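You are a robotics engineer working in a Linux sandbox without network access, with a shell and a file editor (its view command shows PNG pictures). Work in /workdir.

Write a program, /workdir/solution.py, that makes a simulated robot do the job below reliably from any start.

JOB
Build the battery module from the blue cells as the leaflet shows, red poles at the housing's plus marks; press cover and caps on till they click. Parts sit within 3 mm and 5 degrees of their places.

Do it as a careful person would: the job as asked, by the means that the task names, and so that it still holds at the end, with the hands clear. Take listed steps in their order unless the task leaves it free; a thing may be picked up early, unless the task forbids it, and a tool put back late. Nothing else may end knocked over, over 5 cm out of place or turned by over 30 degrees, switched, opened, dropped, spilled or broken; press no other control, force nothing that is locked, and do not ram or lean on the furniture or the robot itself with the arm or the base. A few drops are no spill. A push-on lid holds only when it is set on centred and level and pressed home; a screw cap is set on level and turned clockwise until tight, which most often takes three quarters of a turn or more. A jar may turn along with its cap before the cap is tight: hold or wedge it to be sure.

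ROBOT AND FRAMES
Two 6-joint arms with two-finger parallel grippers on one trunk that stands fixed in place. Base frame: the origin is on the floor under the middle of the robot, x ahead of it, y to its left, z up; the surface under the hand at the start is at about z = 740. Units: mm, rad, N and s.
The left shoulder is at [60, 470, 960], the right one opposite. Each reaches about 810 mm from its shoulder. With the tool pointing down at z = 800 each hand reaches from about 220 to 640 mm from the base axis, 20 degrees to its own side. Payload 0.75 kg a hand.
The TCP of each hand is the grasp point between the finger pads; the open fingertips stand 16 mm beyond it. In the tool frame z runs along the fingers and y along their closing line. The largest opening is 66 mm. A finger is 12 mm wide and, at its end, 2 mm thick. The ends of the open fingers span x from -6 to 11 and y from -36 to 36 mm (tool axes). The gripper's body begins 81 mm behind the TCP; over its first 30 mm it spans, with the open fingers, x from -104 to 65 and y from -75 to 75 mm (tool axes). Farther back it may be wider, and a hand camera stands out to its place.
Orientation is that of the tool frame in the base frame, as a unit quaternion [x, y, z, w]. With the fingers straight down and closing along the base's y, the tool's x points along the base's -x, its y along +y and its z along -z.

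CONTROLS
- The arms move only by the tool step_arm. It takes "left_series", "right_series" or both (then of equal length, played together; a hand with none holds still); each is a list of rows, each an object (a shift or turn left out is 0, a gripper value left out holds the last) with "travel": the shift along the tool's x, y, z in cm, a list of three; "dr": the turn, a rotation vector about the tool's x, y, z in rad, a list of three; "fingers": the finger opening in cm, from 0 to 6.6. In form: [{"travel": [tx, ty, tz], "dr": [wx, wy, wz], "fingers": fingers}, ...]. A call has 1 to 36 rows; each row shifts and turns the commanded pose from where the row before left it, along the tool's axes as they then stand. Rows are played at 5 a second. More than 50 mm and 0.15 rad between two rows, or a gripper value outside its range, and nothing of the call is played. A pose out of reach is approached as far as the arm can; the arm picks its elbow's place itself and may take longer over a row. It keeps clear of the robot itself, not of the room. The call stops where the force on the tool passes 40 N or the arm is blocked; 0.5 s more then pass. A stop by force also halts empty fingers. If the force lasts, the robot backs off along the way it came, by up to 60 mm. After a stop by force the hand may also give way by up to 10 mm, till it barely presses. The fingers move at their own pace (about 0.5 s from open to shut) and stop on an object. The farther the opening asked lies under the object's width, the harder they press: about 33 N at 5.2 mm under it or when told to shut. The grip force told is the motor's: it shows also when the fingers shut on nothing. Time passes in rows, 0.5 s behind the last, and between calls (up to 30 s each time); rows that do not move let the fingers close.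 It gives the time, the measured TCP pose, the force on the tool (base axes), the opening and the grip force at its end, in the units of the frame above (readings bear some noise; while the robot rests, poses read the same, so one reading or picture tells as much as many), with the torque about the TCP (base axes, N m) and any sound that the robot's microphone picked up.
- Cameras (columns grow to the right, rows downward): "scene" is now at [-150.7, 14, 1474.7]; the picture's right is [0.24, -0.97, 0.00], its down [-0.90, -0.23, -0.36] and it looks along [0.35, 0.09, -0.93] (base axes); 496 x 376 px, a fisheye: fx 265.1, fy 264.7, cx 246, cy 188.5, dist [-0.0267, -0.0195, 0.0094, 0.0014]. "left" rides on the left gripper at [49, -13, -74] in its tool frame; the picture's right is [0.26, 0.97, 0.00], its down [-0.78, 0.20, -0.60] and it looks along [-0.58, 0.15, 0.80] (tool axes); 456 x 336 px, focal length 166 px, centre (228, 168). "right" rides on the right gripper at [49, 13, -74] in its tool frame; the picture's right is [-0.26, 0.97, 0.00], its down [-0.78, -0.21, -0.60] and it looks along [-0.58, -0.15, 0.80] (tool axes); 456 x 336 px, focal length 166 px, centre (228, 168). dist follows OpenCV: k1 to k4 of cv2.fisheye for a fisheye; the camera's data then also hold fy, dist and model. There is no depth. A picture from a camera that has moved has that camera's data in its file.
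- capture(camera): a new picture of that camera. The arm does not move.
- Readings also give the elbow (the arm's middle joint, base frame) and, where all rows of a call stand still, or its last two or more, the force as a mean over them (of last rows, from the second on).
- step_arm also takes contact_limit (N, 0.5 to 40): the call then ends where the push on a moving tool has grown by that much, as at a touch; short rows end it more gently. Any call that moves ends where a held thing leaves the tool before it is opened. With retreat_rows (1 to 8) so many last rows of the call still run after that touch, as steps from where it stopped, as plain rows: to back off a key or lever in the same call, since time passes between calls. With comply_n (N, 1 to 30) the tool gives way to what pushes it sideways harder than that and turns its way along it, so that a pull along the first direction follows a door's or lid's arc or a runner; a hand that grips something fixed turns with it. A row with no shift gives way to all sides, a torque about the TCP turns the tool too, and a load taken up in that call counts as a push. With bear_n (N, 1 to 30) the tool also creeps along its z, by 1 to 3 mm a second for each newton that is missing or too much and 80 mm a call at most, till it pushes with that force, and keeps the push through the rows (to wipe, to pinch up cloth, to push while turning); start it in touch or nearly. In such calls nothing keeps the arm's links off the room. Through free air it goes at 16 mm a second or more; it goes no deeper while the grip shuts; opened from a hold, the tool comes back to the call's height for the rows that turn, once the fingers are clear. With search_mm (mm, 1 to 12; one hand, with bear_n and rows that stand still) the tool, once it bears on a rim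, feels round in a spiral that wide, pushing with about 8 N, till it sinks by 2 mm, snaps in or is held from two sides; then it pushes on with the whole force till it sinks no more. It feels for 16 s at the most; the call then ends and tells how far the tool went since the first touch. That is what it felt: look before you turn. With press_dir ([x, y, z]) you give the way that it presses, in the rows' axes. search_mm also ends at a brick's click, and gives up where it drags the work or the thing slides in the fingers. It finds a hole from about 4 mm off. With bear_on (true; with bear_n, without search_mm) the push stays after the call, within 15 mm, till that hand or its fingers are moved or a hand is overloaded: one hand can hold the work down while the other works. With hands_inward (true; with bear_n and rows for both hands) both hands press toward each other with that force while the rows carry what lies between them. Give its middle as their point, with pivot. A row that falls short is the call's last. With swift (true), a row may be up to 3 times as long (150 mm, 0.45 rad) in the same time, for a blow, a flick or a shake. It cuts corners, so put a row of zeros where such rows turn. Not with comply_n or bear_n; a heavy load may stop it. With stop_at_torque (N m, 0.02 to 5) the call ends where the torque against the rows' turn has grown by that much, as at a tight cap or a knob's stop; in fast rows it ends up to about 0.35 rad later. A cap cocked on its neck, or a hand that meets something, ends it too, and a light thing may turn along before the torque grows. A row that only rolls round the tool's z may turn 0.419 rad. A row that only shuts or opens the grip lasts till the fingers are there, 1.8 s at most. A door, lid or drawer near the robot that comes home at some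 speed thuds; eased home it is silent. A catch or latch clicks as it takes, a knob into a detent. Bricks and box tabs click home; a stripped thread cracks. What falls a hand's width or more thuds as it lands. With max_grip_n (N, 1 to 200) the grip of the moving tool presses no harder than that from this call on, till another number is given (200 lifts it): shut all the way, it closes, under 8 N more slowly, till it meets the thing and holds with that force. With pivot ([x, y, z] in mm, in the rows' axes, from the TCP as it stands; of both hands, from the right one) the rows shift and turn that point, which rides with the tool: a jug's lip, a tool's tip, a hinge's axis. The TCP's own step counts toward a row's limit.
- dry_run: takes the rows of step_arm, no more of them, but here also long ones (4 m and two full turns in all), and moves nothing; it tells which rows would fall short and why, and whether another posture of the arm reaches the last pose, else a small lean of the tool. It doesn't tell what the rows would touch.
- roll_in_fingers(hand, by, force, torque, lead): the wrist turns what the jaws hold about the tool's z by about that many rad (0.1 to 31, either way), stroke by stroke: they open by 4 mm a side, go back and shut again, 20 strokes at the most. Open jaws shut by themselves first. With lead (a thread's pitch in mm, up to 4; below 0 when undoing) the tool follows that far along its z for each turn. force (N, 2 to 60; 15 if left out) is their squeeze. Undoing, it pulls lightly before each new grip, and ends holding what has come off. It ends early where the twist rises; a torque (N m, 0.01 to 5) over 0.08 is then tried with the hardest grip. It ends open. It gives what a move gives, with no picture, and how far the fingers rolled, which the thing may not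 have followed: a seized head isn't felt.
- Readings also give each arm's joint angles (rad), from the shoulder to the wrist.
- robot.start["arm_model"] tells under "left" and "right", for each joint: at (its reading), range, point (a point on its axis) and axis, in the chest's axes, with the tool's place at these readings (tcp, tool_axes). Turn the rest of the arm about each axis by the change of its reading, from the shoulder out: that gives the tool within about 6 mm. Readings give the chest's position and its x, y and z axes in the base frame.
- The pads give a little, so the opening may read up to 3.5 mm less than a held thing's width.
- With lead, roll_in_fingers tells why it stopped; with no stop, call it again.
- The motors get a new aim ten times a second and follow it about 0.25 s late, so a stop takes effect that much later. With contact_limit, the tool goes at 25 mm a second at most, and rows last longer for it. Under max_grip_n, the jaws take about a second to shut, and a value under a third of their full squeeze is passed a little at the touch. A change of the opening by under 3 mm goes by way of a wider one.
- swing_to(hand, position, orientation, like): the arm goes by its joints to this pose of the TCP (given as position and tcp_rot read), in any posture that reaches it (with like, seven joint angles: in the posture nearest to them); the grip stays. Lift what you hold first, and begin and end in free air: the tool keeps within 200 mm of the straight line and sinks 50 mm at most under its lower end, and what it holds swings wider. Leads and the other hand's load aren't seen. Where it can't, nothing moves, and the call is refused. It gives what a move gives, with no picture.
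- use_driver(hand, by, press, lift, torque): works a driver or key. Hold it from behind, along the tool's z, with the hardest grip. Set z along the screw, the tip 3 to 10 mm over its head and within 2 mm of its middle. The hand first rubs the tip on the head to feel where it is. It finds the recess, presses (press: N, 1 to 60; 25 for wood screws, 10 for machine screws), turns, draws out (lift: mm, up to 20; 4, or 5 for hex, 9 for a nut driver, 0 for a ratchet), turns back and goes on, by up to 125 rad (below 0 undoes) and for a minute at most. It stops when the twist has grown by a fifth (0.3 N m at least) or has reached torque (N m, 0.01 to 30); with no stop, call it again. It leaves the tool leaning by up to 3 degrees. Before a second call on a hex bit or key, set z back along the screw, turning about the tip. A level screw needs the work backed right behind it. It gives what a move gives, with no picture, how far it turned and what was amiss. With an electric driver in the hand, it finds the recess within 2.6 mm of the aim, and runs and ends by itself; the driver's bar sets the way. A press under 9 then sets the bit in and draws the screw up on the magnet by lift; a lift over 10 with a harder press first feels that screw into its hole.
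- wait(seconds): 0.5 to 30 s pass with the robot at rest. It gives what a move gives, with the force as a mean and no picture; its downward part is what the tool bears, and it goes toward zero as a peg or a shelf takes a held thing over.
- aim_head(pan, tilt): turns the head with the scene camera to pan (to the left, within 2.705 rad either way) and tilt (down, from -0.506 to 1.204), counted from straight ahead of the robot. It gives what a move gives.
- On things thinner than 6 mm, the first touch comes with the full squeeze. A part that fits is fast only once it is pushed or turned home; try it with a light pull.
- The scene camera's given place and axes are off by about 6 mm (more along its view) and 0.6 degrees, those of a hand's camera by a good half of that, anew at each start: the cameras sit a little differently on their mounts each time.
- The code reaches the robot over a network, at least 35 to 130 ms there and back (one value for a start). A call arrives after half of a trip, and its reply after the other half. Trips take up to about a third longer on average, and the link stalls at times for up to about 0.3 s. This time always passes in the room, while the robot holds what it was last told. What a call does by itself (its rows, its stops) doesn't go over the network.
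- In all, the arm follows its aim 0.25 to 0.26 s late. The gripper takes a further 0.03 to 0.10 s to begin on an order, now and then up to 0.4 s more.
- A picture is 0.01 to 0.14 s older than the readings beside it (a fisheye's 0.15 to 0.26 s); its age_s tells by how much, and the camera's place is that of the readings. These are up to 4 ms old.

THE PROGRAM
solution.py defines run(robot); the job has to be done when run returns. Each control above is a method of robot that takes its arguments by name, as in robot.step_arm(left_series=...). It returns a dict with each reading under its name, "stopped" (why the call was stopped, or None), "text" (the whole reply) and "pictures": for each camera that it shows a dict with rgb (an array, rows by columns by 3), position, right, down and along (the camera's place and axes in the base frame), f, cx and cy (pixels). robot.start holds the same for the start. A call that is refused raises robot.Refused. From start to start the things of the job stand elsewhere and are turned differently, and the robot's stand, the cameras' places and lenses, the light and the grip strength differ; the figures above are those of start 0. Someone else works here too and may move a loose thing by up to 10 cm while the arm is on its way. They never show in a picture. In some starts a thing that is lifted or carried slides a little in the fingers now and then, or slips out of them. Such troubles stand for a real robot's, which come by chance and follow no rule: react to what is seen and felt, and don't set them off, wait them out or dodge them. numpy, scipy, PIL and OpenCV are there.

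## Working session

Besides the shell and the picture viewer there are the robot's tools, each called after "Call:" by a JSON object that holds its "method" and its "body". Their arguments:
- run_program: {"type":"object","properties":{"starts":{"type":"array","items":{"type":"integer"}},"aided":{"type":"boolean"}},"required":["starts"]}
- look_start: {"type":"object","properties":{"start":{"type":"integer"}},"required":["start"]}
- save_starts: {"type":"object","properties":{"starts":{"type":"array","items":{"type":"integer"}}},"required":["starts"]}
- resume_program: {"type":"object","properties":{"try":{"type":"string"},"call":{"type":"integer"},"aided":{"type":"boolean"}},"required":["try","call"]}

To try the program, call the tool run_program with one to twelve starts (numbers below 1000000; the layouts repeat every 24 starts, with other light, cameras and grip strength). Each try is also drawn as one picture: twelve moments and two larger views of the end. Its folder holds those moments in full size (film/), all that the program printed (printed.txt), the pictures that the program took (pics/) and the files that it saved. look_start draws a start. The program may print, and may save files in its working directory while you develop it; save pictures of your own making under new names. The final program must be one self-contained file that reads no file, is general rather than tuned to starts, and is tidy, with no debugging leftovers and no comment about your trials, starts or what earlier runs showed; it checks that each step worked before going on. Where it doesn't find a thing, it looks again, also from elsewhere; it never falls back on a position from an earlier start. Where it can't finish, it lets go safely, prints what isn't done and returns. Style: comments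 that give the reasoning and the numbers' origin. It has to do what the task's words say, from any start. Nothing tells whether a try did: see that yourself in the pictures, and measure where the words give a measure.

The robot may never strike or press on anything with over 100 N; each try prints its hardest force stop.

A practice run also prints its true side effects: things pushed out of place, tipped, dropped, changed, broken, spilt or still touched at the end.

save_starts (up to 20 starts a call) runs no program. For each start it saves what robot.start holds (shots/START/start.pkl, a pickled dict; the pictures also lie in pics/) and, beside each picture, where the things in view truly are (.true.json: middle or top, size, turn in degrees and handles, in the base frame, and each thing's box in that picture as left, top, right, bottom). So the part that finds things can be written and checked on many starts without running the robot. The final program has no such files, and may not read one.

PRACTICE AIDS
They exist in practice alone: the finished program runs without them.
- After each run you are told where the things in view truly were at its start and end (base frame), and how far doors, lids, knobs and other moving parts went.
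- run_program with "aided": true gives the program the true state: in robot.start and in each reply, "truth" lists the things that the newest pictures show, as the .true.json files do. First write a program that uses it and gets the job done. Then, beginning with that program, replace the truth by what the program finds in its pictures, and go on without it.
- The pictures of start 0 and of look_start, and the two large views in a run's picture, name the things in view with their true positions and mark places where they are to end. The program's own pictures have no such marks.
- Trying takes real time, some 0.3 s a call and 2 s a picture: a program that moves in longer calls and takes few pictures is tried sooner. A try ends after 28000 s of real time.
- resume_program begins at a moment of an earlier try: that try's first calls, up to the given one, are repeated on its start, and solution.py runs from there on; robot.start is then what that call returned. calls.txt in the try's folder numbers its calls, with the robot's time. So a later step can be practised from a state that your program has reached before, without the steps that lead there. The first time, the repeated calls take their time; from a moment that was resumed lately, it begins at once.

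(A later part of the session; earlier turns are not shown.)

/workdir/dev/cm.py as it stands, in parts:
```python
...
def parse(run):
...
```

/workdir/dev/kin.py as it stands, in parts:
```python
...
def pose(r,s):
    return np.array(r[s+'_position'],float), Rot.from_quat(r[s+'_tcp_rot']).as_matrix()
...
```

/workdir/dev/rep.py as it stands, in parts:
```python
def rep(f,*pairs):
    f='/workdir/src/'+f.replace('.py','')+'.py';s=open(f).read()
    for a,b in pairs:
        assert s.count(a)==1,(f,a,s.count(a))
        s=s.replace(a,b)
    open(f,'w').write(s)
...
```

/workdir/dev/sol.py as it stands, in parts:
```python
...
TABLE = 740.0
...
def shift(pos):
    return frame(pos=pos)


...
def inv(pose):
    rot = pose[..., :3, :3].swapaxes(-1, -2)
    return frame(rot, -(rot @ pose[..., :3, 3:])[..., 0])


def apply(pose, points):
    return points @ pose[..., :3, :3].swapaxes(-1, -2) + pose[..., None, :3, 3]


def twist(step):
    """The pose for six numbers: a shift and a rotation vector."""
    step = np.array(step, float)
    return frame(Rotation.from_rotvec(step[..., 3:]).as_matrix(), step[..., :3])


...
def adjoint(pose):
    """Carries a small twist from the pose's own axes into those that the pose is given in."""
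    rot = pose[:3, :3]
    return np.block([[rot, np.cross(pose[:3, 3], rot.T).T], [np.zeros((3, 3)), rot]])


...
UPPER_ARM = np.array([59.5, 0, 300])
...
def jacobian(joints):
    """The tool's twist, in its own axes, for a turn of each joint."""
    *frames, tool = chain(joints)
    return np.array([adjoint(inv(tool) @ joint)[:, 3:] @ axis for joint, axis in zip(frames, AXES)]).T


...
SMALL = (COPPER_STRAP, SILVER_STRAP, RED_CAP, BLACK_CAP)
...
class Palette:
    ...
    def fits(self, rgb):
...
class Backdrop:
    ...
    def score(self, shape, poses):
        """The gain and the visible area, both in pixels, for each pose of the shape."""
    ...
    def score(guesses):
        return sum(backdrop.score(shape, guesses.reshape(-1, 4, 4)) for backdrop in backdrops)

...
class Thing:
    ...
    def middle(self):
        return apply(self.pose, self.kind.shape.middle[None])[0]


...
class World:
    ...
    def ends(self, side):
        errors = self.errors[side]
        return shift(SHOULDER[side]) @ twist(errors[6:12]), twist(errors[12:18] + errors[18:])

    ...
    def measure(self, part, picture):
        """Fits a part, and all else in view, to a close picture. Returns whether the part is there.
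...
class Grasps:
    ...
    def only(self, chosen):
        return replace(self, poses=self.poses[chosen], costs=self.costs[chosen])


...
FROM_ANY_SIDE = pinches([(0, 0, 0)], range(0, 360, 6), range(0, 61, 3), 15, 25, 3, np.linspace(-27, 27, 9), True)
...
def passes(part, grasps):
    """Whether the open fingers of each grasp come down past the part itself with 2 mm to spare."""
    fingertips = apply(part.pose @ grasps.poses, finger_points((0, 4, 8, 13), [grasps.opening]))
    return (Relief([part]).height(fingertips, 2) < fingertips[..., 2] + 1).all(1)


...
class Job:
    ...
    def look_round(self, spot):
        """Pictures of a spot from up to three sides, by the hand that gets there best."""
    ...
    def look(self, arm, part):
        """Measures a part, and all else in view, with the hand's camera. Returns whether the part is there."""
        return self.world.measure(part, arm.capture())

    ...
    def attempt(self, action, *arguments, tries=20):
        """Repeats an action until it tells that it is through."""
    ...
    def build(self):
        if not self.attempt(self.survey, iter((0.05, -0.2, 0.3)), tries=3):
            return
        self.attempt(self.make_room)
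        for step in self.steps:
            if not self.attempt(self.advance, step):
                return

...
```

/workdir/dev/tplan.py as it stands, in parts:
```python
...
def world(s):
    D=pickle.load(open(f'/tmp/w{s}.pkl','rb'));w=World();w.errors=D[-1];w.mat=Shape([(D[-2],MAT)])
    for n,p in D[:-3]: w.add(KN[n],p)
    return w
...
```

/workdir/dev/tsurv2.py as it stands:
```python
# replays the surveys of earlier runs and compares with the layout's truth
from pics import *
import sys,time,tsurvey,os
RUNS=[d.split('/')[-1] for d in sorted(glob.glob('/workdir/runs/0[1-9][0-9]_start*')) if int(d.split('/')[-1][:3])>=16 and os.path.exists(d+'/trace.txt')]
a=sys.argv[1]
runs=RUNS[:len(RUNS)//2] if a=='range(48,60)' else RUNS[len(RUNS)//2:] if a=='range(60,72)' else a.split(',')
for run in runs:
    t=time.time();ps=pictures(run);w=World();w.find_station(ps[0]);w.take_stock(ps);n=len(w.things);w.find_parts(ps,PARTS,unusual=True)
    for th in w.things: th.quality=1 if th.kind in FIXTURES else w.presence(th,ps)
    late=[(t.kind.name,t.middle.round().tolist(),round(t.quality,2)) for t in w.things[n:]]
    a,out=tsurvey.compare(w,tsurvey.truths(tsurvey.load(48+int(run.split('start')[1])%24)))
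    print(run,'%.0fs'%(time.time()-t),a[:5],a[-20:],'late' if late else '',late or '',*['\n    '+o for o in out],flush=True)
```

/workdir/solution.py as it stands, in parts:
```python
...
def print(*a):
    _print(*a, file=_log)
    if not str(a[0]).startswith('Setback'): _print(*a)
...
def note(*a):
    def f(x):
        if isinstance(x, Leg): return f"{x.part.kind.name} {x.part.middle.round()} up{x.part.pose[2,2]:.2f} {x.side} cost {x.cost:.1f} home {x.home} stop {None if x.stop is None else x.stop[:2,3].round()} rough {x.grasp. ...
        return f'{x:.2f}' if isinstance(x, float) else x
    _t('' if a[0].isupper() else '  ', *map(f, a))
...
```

```bash
cd /workdir; sed -n 301,600p src/d_world.py; awk 'length>120{print FILENAME": "FNR": "length}' src/*.py
```

```text
            for thing, (_, pose), outline in zip(things, scene, outlines):
                if len(outline[0]) < 8:
                    continue
                matrix, vector, agreement[thing] = picture.edge_equations(pose, outline, reach)
                if reach < 4 and agreement[thing] < 0.25:
                    continue
                soften = np.linalg.inv(np.eye(6) + matrix @ picture.vagueness(thing.kind.shape, pose))
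                rows = np.zeros((6, len(prior)))
                rows[:, thing.slots] = np.eye(6)
                if not thing.hand:
                    rows[:, own] = -adjoint(inv(pose)) @ moves
                weight += rows.T @ soften @ matrix @ rows
                pull += rows.T @ soften @ vector
            posterior = np.linalg.solve(np.eye(len(prior)) + prior @ weight, prior)
            change = posterior @ (pull + weight @ change)
        self.covariance = (posterior + posterior.T) / 2
        self.errors[camera] = errors
        for thing, pose in zip(things, poses):
            thing.pose = pose
        self.correct(change)
        self.place_camera(picture)
        return agreement

    # ---- finding things

    def find_mat(self, pictures):
        """Outlines the mat by a vote among the pictures, in which the closer ones count more."""
        places, votes = grid(np.arange(100, 1000, 3), np.arange(-800, 800, 3), [TABLE]), 0
        for picture in pictures:
            self.place_camera(picture)
            seen = apply(inv(picture.pose), places).astype(np.float32)
            density = Backdrop(picture, self.fingers(picture)).gain(seen, MAT)[1]
            votes = votes + density * (picture.fit(MAT, picture.project(seen)) - 0.5)
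        wide = cv2.morphologyEx(np.uint8(votes > 0).reshape(300, -1), cv2.MORPH_OPEN, np.ones((9, 9))).ravel() > 0
        if wide.sum() < 9000:
            raise Setback("the mat is not in view")
        outline = cv2.approxPolyDP(cv2.convexHull(places[wide, :2].astype(np.float32)), 4, True)[:, 0]
        self.mat = Shape([(np.array([(x, y, z) for x, y in outline for z in (TABLE - 1, TABLE - 0.3)]), MAT)])

    def inset(self, points):
        """How far inside the mat's edge each point lies."""
        sides = self.mat.planes[0][np.abs(self.mat.planes[0][:, 2]) < 0.5]
        return -(points[..., :2] @ sides[:, :2].T + sides[:, 3]).max(-1)

    def best_pose(self, kind, backdrops, place, rests, floors):
        """Tries a kind of thing near a place, in each rest on each floor. Returns the pose, its gain and its area."""
        shape, count = kind.shape, 240
        jitter = np.r_[np.ones(2) * (3 + 0.2 * shape.radius), 0]
        found = []
        for rest, floor in product(rests, floors):
            seeds = kind.resting(rest, (*place[:2], floor) + jitter * self.rng.normal(size=(count, 3)),
                                 np.linspace(0, 2 * np.pi, count))
            found.append(climb(shape, backdrops, seeds, np.r_[0.6 * jitter, 0, 0, 12 * DEG], self.rng,
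                               10 if len(rests) == 1 else 6))
        return max(found, key=lambda result: result[1])

    def polish(self, kind, backdrops, pose, gain, area):
        """Lets a part tilt and rise as well, and tries the poses that look almost the same. Returns the best."""
        shape = kind.shape
        if not kind.lookalikes:
            free = climb(shape, backdrops, pose[None].repeat(4, 0), spread(3, 10), self.rng)
            return free[0] if free[1] > gain + 0.25 * area else pose
        pose = climb(shape, backdrops, pose[None].repeat(12, 0), spread(5, 9), self.rng)[0]
        poses = [climb(shape, backdrops, (pose @ change)[None].repeat(3, 0), spread(2, 3), self.rng, 5)[0]
                 for change in kind.lookalikes]
        return max(poses, key=lambda pose: sum(backdrop.exact_score(kind, pose)[0] for backdrop in backdrops))

    def find(self, kind, backdrops, near=None, unusual=False):
        """Looks in the pictures for one more thing of a kind, and adds it to the world and the backdrops.

        Places are ranked by how much of the kind's paint all pictures show there; the best few are tried in full.
        """
        relief = self.relief()
        xs, ys = np.arange(180, 790, 4), np.arange(-660, 680, 4)
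        if near is not None:
            xs, ys = (np.arange(c - near[1], c + near[1], 3) for c in near[0][:2])
        places = grid(xs, ys, [0])
        # Small parts lie on whatever is there. Large ones lie on or near the mat, unless they fell onto the module.
        supports = [relief.height(places)] if kind in SMALL else [TABLE] + unusual * [relief.height(places, 18)]
        size = min(kind.shape.radius / 4, 16) / (xs[1] - xs[0])
        votes = []
        levels = {CELL: (14, 50), HOUSING: (30,)}.get(kind, (np.clip(kind.shape.middle[2], 4, 12),))
        for support, level in product(supports, levels):
            places[:, 2] = support + level
            gains = weights = 0
            for backdrop in backdrops:
                gain, density = backdrop.gain(apply(backdrop.view, places).astype(np.float32), kind.paint)
                gains, weights = gains + np.maximum(gain, -0.3) * np.sqrt(density), weights + np.sqrt(density)
            vote = (gains / (weights + 0.3 + 0.03 * len(backdrops))).reshape(len(xs), len(ys))
            # Paint that goes on beyond the size of the part belongs to something else.
            votes.append(cv2.GaussianBlur(vote, (0, 0), size) - cv2.GaussianBlur(vote, (0, 0), 4 * size).clip(0))
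        possible = self.inset(places) > 0
        if kind in SMALL:       # the next work station's things begin about 600 mm from the housing
            possible &= np.abs(places[:, 1] - self.housing.middle[1]) < 560
        if kind in SMALL and near is None:      # the housing's marks and clamps would pass for small parts
            possible &= (np.abs(apply(inv(self.housing.pose), places)[:, :2]) > (135, 50)).any(1)
        votes = np.where(possible, np.max(votes, 0).ravel(), -1)
        best, reach = (0.1, None), 0.7 * kind.shape.radius + 8
        for _ in range(5):
            place = places[votes.argmax()]
            if votes.max() < -0.12:
                break
            votes[np.linalg.norm(places - place, axis=1) < reach] = -1
            sights = np.array([backdrop.gain(apply(backdrop.view, place + 10 * Z[None]), kind.paint)[1][0]
                               for backdrop in backdrops])
            views = [backdrops[index] for index in np.argsort(-sights)[:6] if sights[index] > 0]
            if not views:
                continue
            ground = relief.height(place + grid(*[(-4, 0, 4)] * 2, [0]))
            floors = [ground.min()] if kind in SMALL else [TABLE] + [ground.max()] * int(unusual and ground.max() > TABLE + 40)
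            found = self.best_pose(kind, views, place, kind.rests if unusual else kind.rests[:kind.usual], floors)
            pose = found[0] if kind in FIXTURES else self.polish(kind, views, *found)
            gain, area, forfeit = sum(backdrop.exact_score(kind, pose) for backdrop in views)
            quality = (gain - 2 * forfeit) / (area + 20 + 6 * len(backdrops))
            middle = apply(pose, kind.shape.middle[None])[0]
            if any(np.linalg.norm(middle - mirage) < 40 for mirage in self.mirages):
                quality /= 2
            if quality > best[0] and self.inset(middle) > 2:
                best = quality, pose
            if best[0] > (0.5 if kind.count > 1 else 0.75):
                break
        if best[1] is None:
            return None
        thing = self.add(kind, best[1])
        for backdrop in backdrops:
            backdrop.draw([(kind.shape, backdrop.view @ thing.pose)])
        return thing

    def backdrop_for(self, thing, picture, margin=0):
        """The thing's pose in the base frame, and the patch of the picture round it with all else drawn in."""
        pose, shape = picture.pose @ self.seen_from(picture, thing), thing.kind.shape
        return pose, self.backdrop(picture, thing, (apply(pose, shape.middle[None])[0], shape.radius + margin))

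    def presence(self, thing, pictures):
        """How well the pictures bear out that the thing is where it is believed to be, from -1 to 1."""
        gain, area = 0, 20
        for pose, backdrop in (self.backdrop_for(thing, picture) for picture in pictures):
            gain, area = backdrop.exact_score(thing.kind, pose)[:2] + (gain, area)
        return gain / area

    def reacquire(self, thing, picture, steps):
        """Moves a thing to the pose nearby where its paints fit best. Returns whether they fit much better there."""
        pose, backdrop = self.backdrop_for(thing, picture, 4 * steps[0])
        found = climb(thing.kind.shape, [backdrop], pose[None].repeat(8, 0), steps, self.rng, 8)[0]
        (before, area, _), (after, _, _) = (backdrop.exact_score(thing.kind, guess) for guess in (pose, found))
        thing.pose = thing.pose @ inv(pose) @ found
        self.doubt(thing, spread(3, 5))
        return after > before + 0.15 * area + 20

    def tell_apart(self, thing, pictures):
        """Takes on a pose that looks almost the same if 100 px or more speak for it. Returns whether there is one."""
        gains = sum(np.array([backdrop.exact_score(thing.kind, pose @ change)[0] for change in thing.kind.lookalikes])
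                    for pose, backdrop in (self.backdrop_for(thing, picture, PITCH) for picture in pictures))
        if gains.max() < gains[0] + 100:
            return False
        thing.pose = thing.pose @ thing.kind.lookalikes[gains.argmax()]
        self.doubt(thing, spread(2, 3))
        return True

    def measure(self, part, picture):
        """Fits a part, and all else in view, to a close picture. Returns whether the part is there.

        Edges pull a part in only from about 3 mm away, so poses that its paints suggest are tried as well. The best fit
        is judged mostly by the edges, since silver on the white carrier hardly shows by its paint.
        """
        for thing in self.things:
            if thing.kind in PARTS:     # any part may have been nudged a little
                self.doubt(thing, spread((0.1, 0.1, 0.02), (0.03, 0.03, 0.1)), afresh=False)
        self.doubt(part, spread(1, 1.5), afresh=False)
        start, believed = self.saved(), part.pose
        best = 0, start

        def fit(prior):
            self.covariance = prior.copy()
            agreement = self.observe(picture).get(part, 0)
            return agreement + 0.5 * np.clip(self.presence(part, [picture]), 0, 1) - doubtfulness()

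        def doubtfulness():
            """A held part slides a little between the jaws, but never through them; a loose one is on the mat."""
            if not part.hand:
                return 2 * (self.inset(part.middle) < 0)
            slide = apply(part.pose @ inv(believed), TIP[None])[0] - TIP
            return 2 * (abs(slide[1]) > 4) + 0.01 * np.linalg.norm(slide)

        for steps in (None, spread(4, 7), spread(9, 20)):
            self.restore(start)
            self.place_camera(picture)
            # A small loose part has so few edges that other things could pass for it, unless its paints speak for it.
            unsettled = best[0] < 0.75 and (part.hand or part.kind not in SMALL)
            if steps is None or self.reacquire(part, picture, steps) or unsettled:
                prior = self.covariance
                score = fit(prior)
                if steps is None and score < 0.5:       # the first fit may only have brought the right edges in reach
                    score = fit(prior)
                enough = 0.3 if part.hand and steps is None else 0.5    # the jaws' gap already vouches for a held part
                if score > max(best[0], enough):
                    best = score + 0.05, self.saved()
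            if steps is not None and best[0] > 0.9:
                break
        self.restore(best[1])
        self.place_camera(picture)
        if best[1] is not start and not part.hand:
            for _ in range(2):
                if part.kind.lookalikes and self.tell_apart(part, [picture]):
                    self.observe(picture)
            self.settle(part)
        return best[1] is not start

    def find_station(self, picture):
        """Finds mat and housing in a scene picture, then the fixtures that stand round the housing."""
        self.find_mat([picture])
        backdrop = self.backdrop(picture)
        housing = self.find(HOUSING, [backdrop])
        if not housing:
            raise Setback("the housing is not in view")
        if housing.pose[0, 1] < 0:      # its marks are too small to tell from here; they face the worker's side
            housing.pose = housing.pose @ turn(Z, np.pi)
        for _ in range(3):
            housing.pose = climb(HOUSING.shape, [self.backdrop(picture, housing)], housing.pose[None].repeat(12, 0),
                                 spread((8, 8, 0), (0, 0, 5)), self.rng)[0]
        self.observe(picture)
        for kind, x, y, yaw in NEIGHBOURS:
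            self.add(kind, housing.pose @ shift((x, y, -6)) @ turn(Z, yaw * DEG))
        doubt = spread((45, 45, 0), (0, 0, 10))
        seeds = housing.pose @ shift((20, 290, -6)) @ twist(doubt * self.rng.normal(size=(400, 6)))
        self.add(LEAFLET, climb(LEAFLET.shape, [self.backdrop(picture)], seeds, doubt / 2, self.rng)[0])
        self.observe(picture)

    def find_parts(self, pictures, kinds, **how):
        """Looks in the pictures for all parts of these kinds that are still missing."""
        for picture in pictures:
            self.place_camera(picture)
        backdrops = [self.backdrop(picture) for picture in pictures]
        for kind in kinds:
            while self.missing(kind) and self.find(kind, backdrops, **how):
                pass

    def missing(self, kind):
        return len(self.all_of(kind)) < kind.count

    def weed_out(self, things, pictures):
        """Forgets those of the things that the pictures don't bear out."""
        for picture in pictures:
            self.place_camera(picture)
        for thing in things:
            if thing.kind in PARTS and self.presence(thing, pictures) < 0.4:
                self.things.remove(thing)

    def take_stock(self, pictures):
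        """From a first round of pictures: the cameras' mounts, the arms' errors and the parts.

        The large parts sharpen the cameras' poses, which in turn brings out the small ones.
        """
        for side in SIDES:
            self.fit_mount([picture for picture in pictures if picture.camera == side])
        for kinds in ((CELL, CARRIER, COVER), PARTS, ()):
            for picture in pictures:
                self.observe(picture)
            self.find_mat(pictures)     # from the head alone, the table's front face passes for 16 mm more of mat
            for thing in self.things:
                if thing.kind.lookalikes and kinds:
                    self.tell_apart(thing, pictures)
            self.weed_out(self.things.copy(), pictures)
            if not kinds:
                break
            self.find_parts(pictures, kinds)
            # The same pictures are about to be used again; what they told before must not count twice.
            self.doubt_cameras(1 / 3)
            for thing in self.things:
                self.doubt_loose(thing)
src/b_shapes.py: 77: 121
src/c_pictures.py: 143: 121
src/c_pictures.py: 260: 123
src/c_pictures.py: 262: 127
src/d_world.py: 3: 122
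src/d_world.py: 74: 125
src/d_world.py: 198: 124
src/d_world.py: 259: 122
src/d_world.py: 410: 127
src/e_plans.py: 92: 121
src/e_plans.py: 96: 123
src/e_plans.py: 98: 121
src/e_plans.py: 158: 121
src/f_arms.py: 7: 122
src/g_job.py: 191: 122
src/g_job.py: 265: 121
```

```bash
cd /workdir/dev; cat rep.py; cat > /tmp/e.py <<'E'
from rep import rep
rep('a_geometry',
('''and where it belongs, with stops on the mat where no single grasp does. Units: mm, rad, N; poses are 4 x 4 matrices.
''','''and where it belongs, with stops on the mat where no single grasp does; a part that no grasp gets at is pushed clear
first. Each part is measured again before it is gripped, while it is held and after it is let go, and a step that fails
is repeated from a new look. Units: mm, rad, N; poses are 4 x 4 matrices.
'''))
rep('b_shapes',
('''        depth[ray[order]], paint[ray[order]], normal[ray[order]] = enter[order], self.paints[solid[order]], facing[order]
''','''        met = ray[order]
        depth[met], paint[met], normal[met] = enter[order], self.paints[solid[order]], facing[order]
'''))
rep('c_pictures',
('"""Normal equations for the twist that brings an outline onto the picture\'s edges, and the share that matches."""',
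 '"""Normal equations for the twist that draws an outline onto the picture\'s edges, and the share that fits."""'),
('''        middles = shift(apply(poses, shape.middle[None])[:, 0])
        tries = rng.normal(size=(len(poses), brood, 6)) * steps * scale
        tries[:, 0] = 0
        guesses = middles[:, None] @ twist(tries.reshape(-1, 6)).reshape(-1, brood, 4, 4) @ (inv(middles) @ poses)[:, None]
        best = np.argsort(-score(guesses)[0].reshape(-1, brood), axis=1)[:, :4, None]
        poses = middles @ twist(np.array([0.45, 0.25, 0.18, 0.12]) @ np.take_along_axis(tries, best, 1)) @ inv(middles) @ poses
''','''        middles = shift(apply(poses, shape.middle[None])[:, 0])
        centred = inv(middles) @ poses
        tries = rng.normal(size=(len(poses), brood, 6)) * steps * scale
        tries[:, 0] = 0
        guesses = middles[:, None] @ twist(tries.reshape(-1, 6)).reshape(-1, brood, 4, 4) @ centred[:, None]
        best = np.argsort(-score(guesses)[0].reshape(-1, brood), axis=1)[:, :4, None]
        poses = middles @ twist(np.array([0.45, 0.25, 0.18, 0.12]) @ np.take_along_axis(tries, best, 1)) @ centred
'''))
rep('d_world',
('# ---------------------------------------------------------------------------------------------------- what is known where',
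 '# -------------------------------------------------------------------------------------------------- what is known where'),
('''            layers.append(cv2.dilate(layers[-1], np.uint8(np.hypot(*np.mgrid[-step:step + 1, -step:step + 1]) < step + 0.3)))
''','''            circle = np.hypot(*np.mgrid[-step:step + 1, -step:step + 1]) < step + 0.3
            layers.append(cv2.dilate(layers[-1], np.uint8(circle)))
'''),
('''        return adjoint(inv(self.mounts[side])) @ np.c_[
            jacobian(picture.joints + self.errors[side][:6]), adjoint(inv(tool) @ self.ends(side)[0]), np.eye(6), np.eye(6)]
''','''        by_joints, by_base = jacobian(picture.joints + self.errors[side][:6]), adjoint(inv(tool) @ self.ends(side)[0])
        return adjoint(inv(self.mounts[side])) @ np.c_[by_joints, by_base, np.eye(6), np.eye(6)]
'''),
('''            soft = np.array([cv2.GaussianBlur(fit * (1 - fingers) + 140 * fingers, (0, 0), blur) for fit in picture.fits])
''','''            soft = np.array([cv2.GaussianBlur(fit, (0, 0), blur) for fit in fits])
'''),
('''        best, root = np.zeros((1, 6)), np.linalg.cholesky(covariance)
''','''        fits = picture.fits * (1 - fingers) + 140 * fingers     # what is hidden or out of view fits halfway
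        best, root = np.zeros((1, 6)), np.linalg.cholesky(covariance)
'''),
('''            floors = [ground.min()] if kind in SMALL else [TABLE] + [ground.max()] * int(unusual and ground.max() > TABLE + 40)
''','''            floors = [ground.min() if kind in SMALL else TABLE]
            if kind not in SMALL and unusual and ground.max() > TABLE + 40:
                floors.append(ground.max())
'''),
("# The robot keeps its hands off its own beam (x < 190, 105 mm high) and shoulders, as dry_run shows.",
 "# The robot keeps its hands off its own beam (x < 190, 105 mm high) and shoulders; sizes as dry_run gives them."))
rep('e_plans',
('"""A small part can be pinched however it lies, wherever the fingers pass it; a standing one also by its very top."""',
 '"""A small part can be pinched however it lies, wherever the fingers pass it; a standing one also by its top."""'),
('''    tools = np.vstack([shift(np.outer(level, Z) + part.middle * (1, 1, 0)) @ FROM_ANY_SIDE.poses for level in (low, high)])
    grasps = replace(FROM_ANY_SIDE, poses=inv(part.pose) @ tools, costs=np.r_[costs, costs + 6])
    return grasps.only(passes(part, grasps) & np.r_[low < high + 1.5, (high > low + 1.5) & (abs(part.pose[2, 2]) > 0.9)])
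''','''    tips = np.outer(np.r_[low, high], Z) + part.middle * (1, 1, 0)
    tools = shift(tips) @ np.vstack([FROM_ANY_SIDE.poses] * 2)
    grasps = replace(FROM_ANY_SIDE, poses=inv(part.pose) @ tools, costs=np.r_[costs, costs + 6])
    standing = abs(part.pose[2, 2]) > 0.9
    return grasps.only(passes(part, grasps) & np.r_[low < high + 1.5, (high > low + 1.5) & standing])
'''),
('"""Hands with their grasps, and the cost of picking the part up by each grasp if the other things named were gone."""',
 '"""Hands with their grasps, and the cost of picking the part up by each if the other things named were gone."""'))
rep('f_arms',
('''MASSES = ((1, 0.7 * UPPER_ARM, 0.79), (2, 105 * Z, 0.32), (3, -45 * Z, 0.41), (4, 40 * Z, 0.115), (5, (-10, 0, 95), 0.65))
''','''MASSES = ((1, 0.7 * UPPER_ARM, 0.79), (2, 105 * Z, 0.32), (3, -45 * Z, 0.41), (4, 40 * Z, 0.115),
          (5, (-10, 0, 95), 0.65))
'''))
rep('g_job',
('"""Below 1 where a part at this pose sits in its place. One that rests on a stud or rim is 4 mm higher or more."""',
 '"""Below 1 where a part at this pose sits in its place. On a stud or rim it would be 4 mm higher or more."""'),
('''        if not self.look(arm, part) and not any(self.world.measure(part, view) for view in self.look_round(part.middle)):
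''','''        if not (self.look(arm, part) or any(self.world.measure(part, view) for view in self.look_round(part.middle))):
'''),
('''            except (Setback, ValueError) as setback:        # the latter: a fit or a plan with nothing to go by
''','''            except (Setback, ValueError, IndexError, cv2.error) as setback:     # also a fit or plan with no data
'''))
E
PYTHONPATH=. python3 /tmp/e.py; cd ..; awk 'length>120{print FILENAME": "FNR": "length}' src/*.py; grep -n "note(" src/*.py | wc -l; cat dev/head.py
```

```text
def rep(f,*pairs):
    f='/workdir/src/'+f.replace('.py','')+'.py';s=open(f).read()
    for a,b in pairs:
        assert s.count(a)==1,(f,a,s.count(a))
        s=s.replace(a,b)
    open(f,'w').write(s)
def cut(f,a,b,new):
    f='/workdir/src/'+f.replace('.py','')+'.py';s=open(f).read()
    assert s.count(a)==1,(a,s.count(a));i=s.index(a);j=s.index(b,i) if b else len(s)
    open(f,'w').write(s[:i]+new+s[j:])
10
import os; os.environ["OMP_NUM_THREADS"]=os.environ["OPENBLAS_NUM_THREADS"]="1"
```

```bash
cd /workdir; cat > build.sh <<'E'
#!/bin/bash
# build.sh [tail]: concatenates src/*.py (and a dev-only tail) into solution.py; without a tail the note() lines are dropped
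cd /workdir; cat src/*.py > dev/sol.py
if [ -n "$1" ]; then cat dev/head.py src/*.py "$@" > solution.py; else cat src/*.py | grep -v '^ *note(' > solution.py; fi
python3 -c "import ast;ast.parse(open('solution.py').read())"
E
cd dev; cat > /tmp/e.py <<'E'
from rep import rep
rep('g_job',('job.attempt(job.withdraw, tries=4)','job.attempt(job.withdraw, tries=8)'))
E
PYTHONPATH=. python3 /tmp/e.py; cd ..; ./build.sh; grep -c "note" solution.py; python3 - <<'E'
import ast,builtins,re
src=open('/workdir/solution.py').read();t=ast.parse(src)
names=[n.id for n in ast.walk(t) if isinstance(n,ast.Name)]+[n.attr for n in ast.walk(t) if isinstance(n,ast.Attribute)]
defs=[n.name for n in ast.walk(t) if isinstance(n,(ast.FunctionDef,ast.ClassDef))]
print('unused defs',[d for d in defs if d not in names and not d.startswith('__')])
tops=[x.id for n in t.body if isinstance(n,ast.Assign) for x in ast.walk(n.targets[0]) if isinstance(x,ast.Name)]
print('unused consts',[d for d in tops if names.count(d)<2])
stores={n.id for n in ast.walk(t) if isinstance(n,ast.Name) and isinstance(n.ctx,ast.Store)}|{a.arg for n in ast.walk(t) if isinstance(n,ast.arguments) for a in n.args+n.kwonlyargs+[x for x in (n.vararg,n.kwarg) if x]}|set(defs)|{a.asname or a.name for n in ast.walk(t) if isinstance(n,(ast.Import,ast.ImportFrom)) for a in n.names}|{n.name for n in ast.walk(t) if isinstance(n,ast.ExceptHandler)}
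print('undefined',{n.id for n in ast.walk(t) if isinstance(n,ast.Name) and n.id not in stores and not hasattr(builtins,n.id)})
print('unused imports',[a.asname or a.name for n in ast.walk(t) if isinstance(n,(ast.Import,ast.ImportFrom)) for a in n.names if (a.asname or a.name) not in names])
for f in ast.walk(t):
    if isinstance(f,ast.FunctionDef):
        st={n.id for n in ast.walk(f) if isinstance(n,ast.Name) and isinstance(n.ctx,ast.Store)}|{a.arg for a in f.args.args};ld={n.id for n in ast.walk(f) if isinstance(n,ast.Name) and isinstance(n.ctx,ast.Load)}
        u=st-ld-{'_','self'}
        if u: print(f.name,u)
E
cd dev; OMP_NUM_THREADS=1 timeout 300 python3 tsurv2.py 021_start197 2>&1 | tail -3 | cut -c1-200; wc -l ../solution.py
```

```text
0
unused defs []
unused consts []
undefined set()
unused imports []
021_start197 34s n=17  07 med 0.6 minq 0.61  
2216 ../solution.py
```

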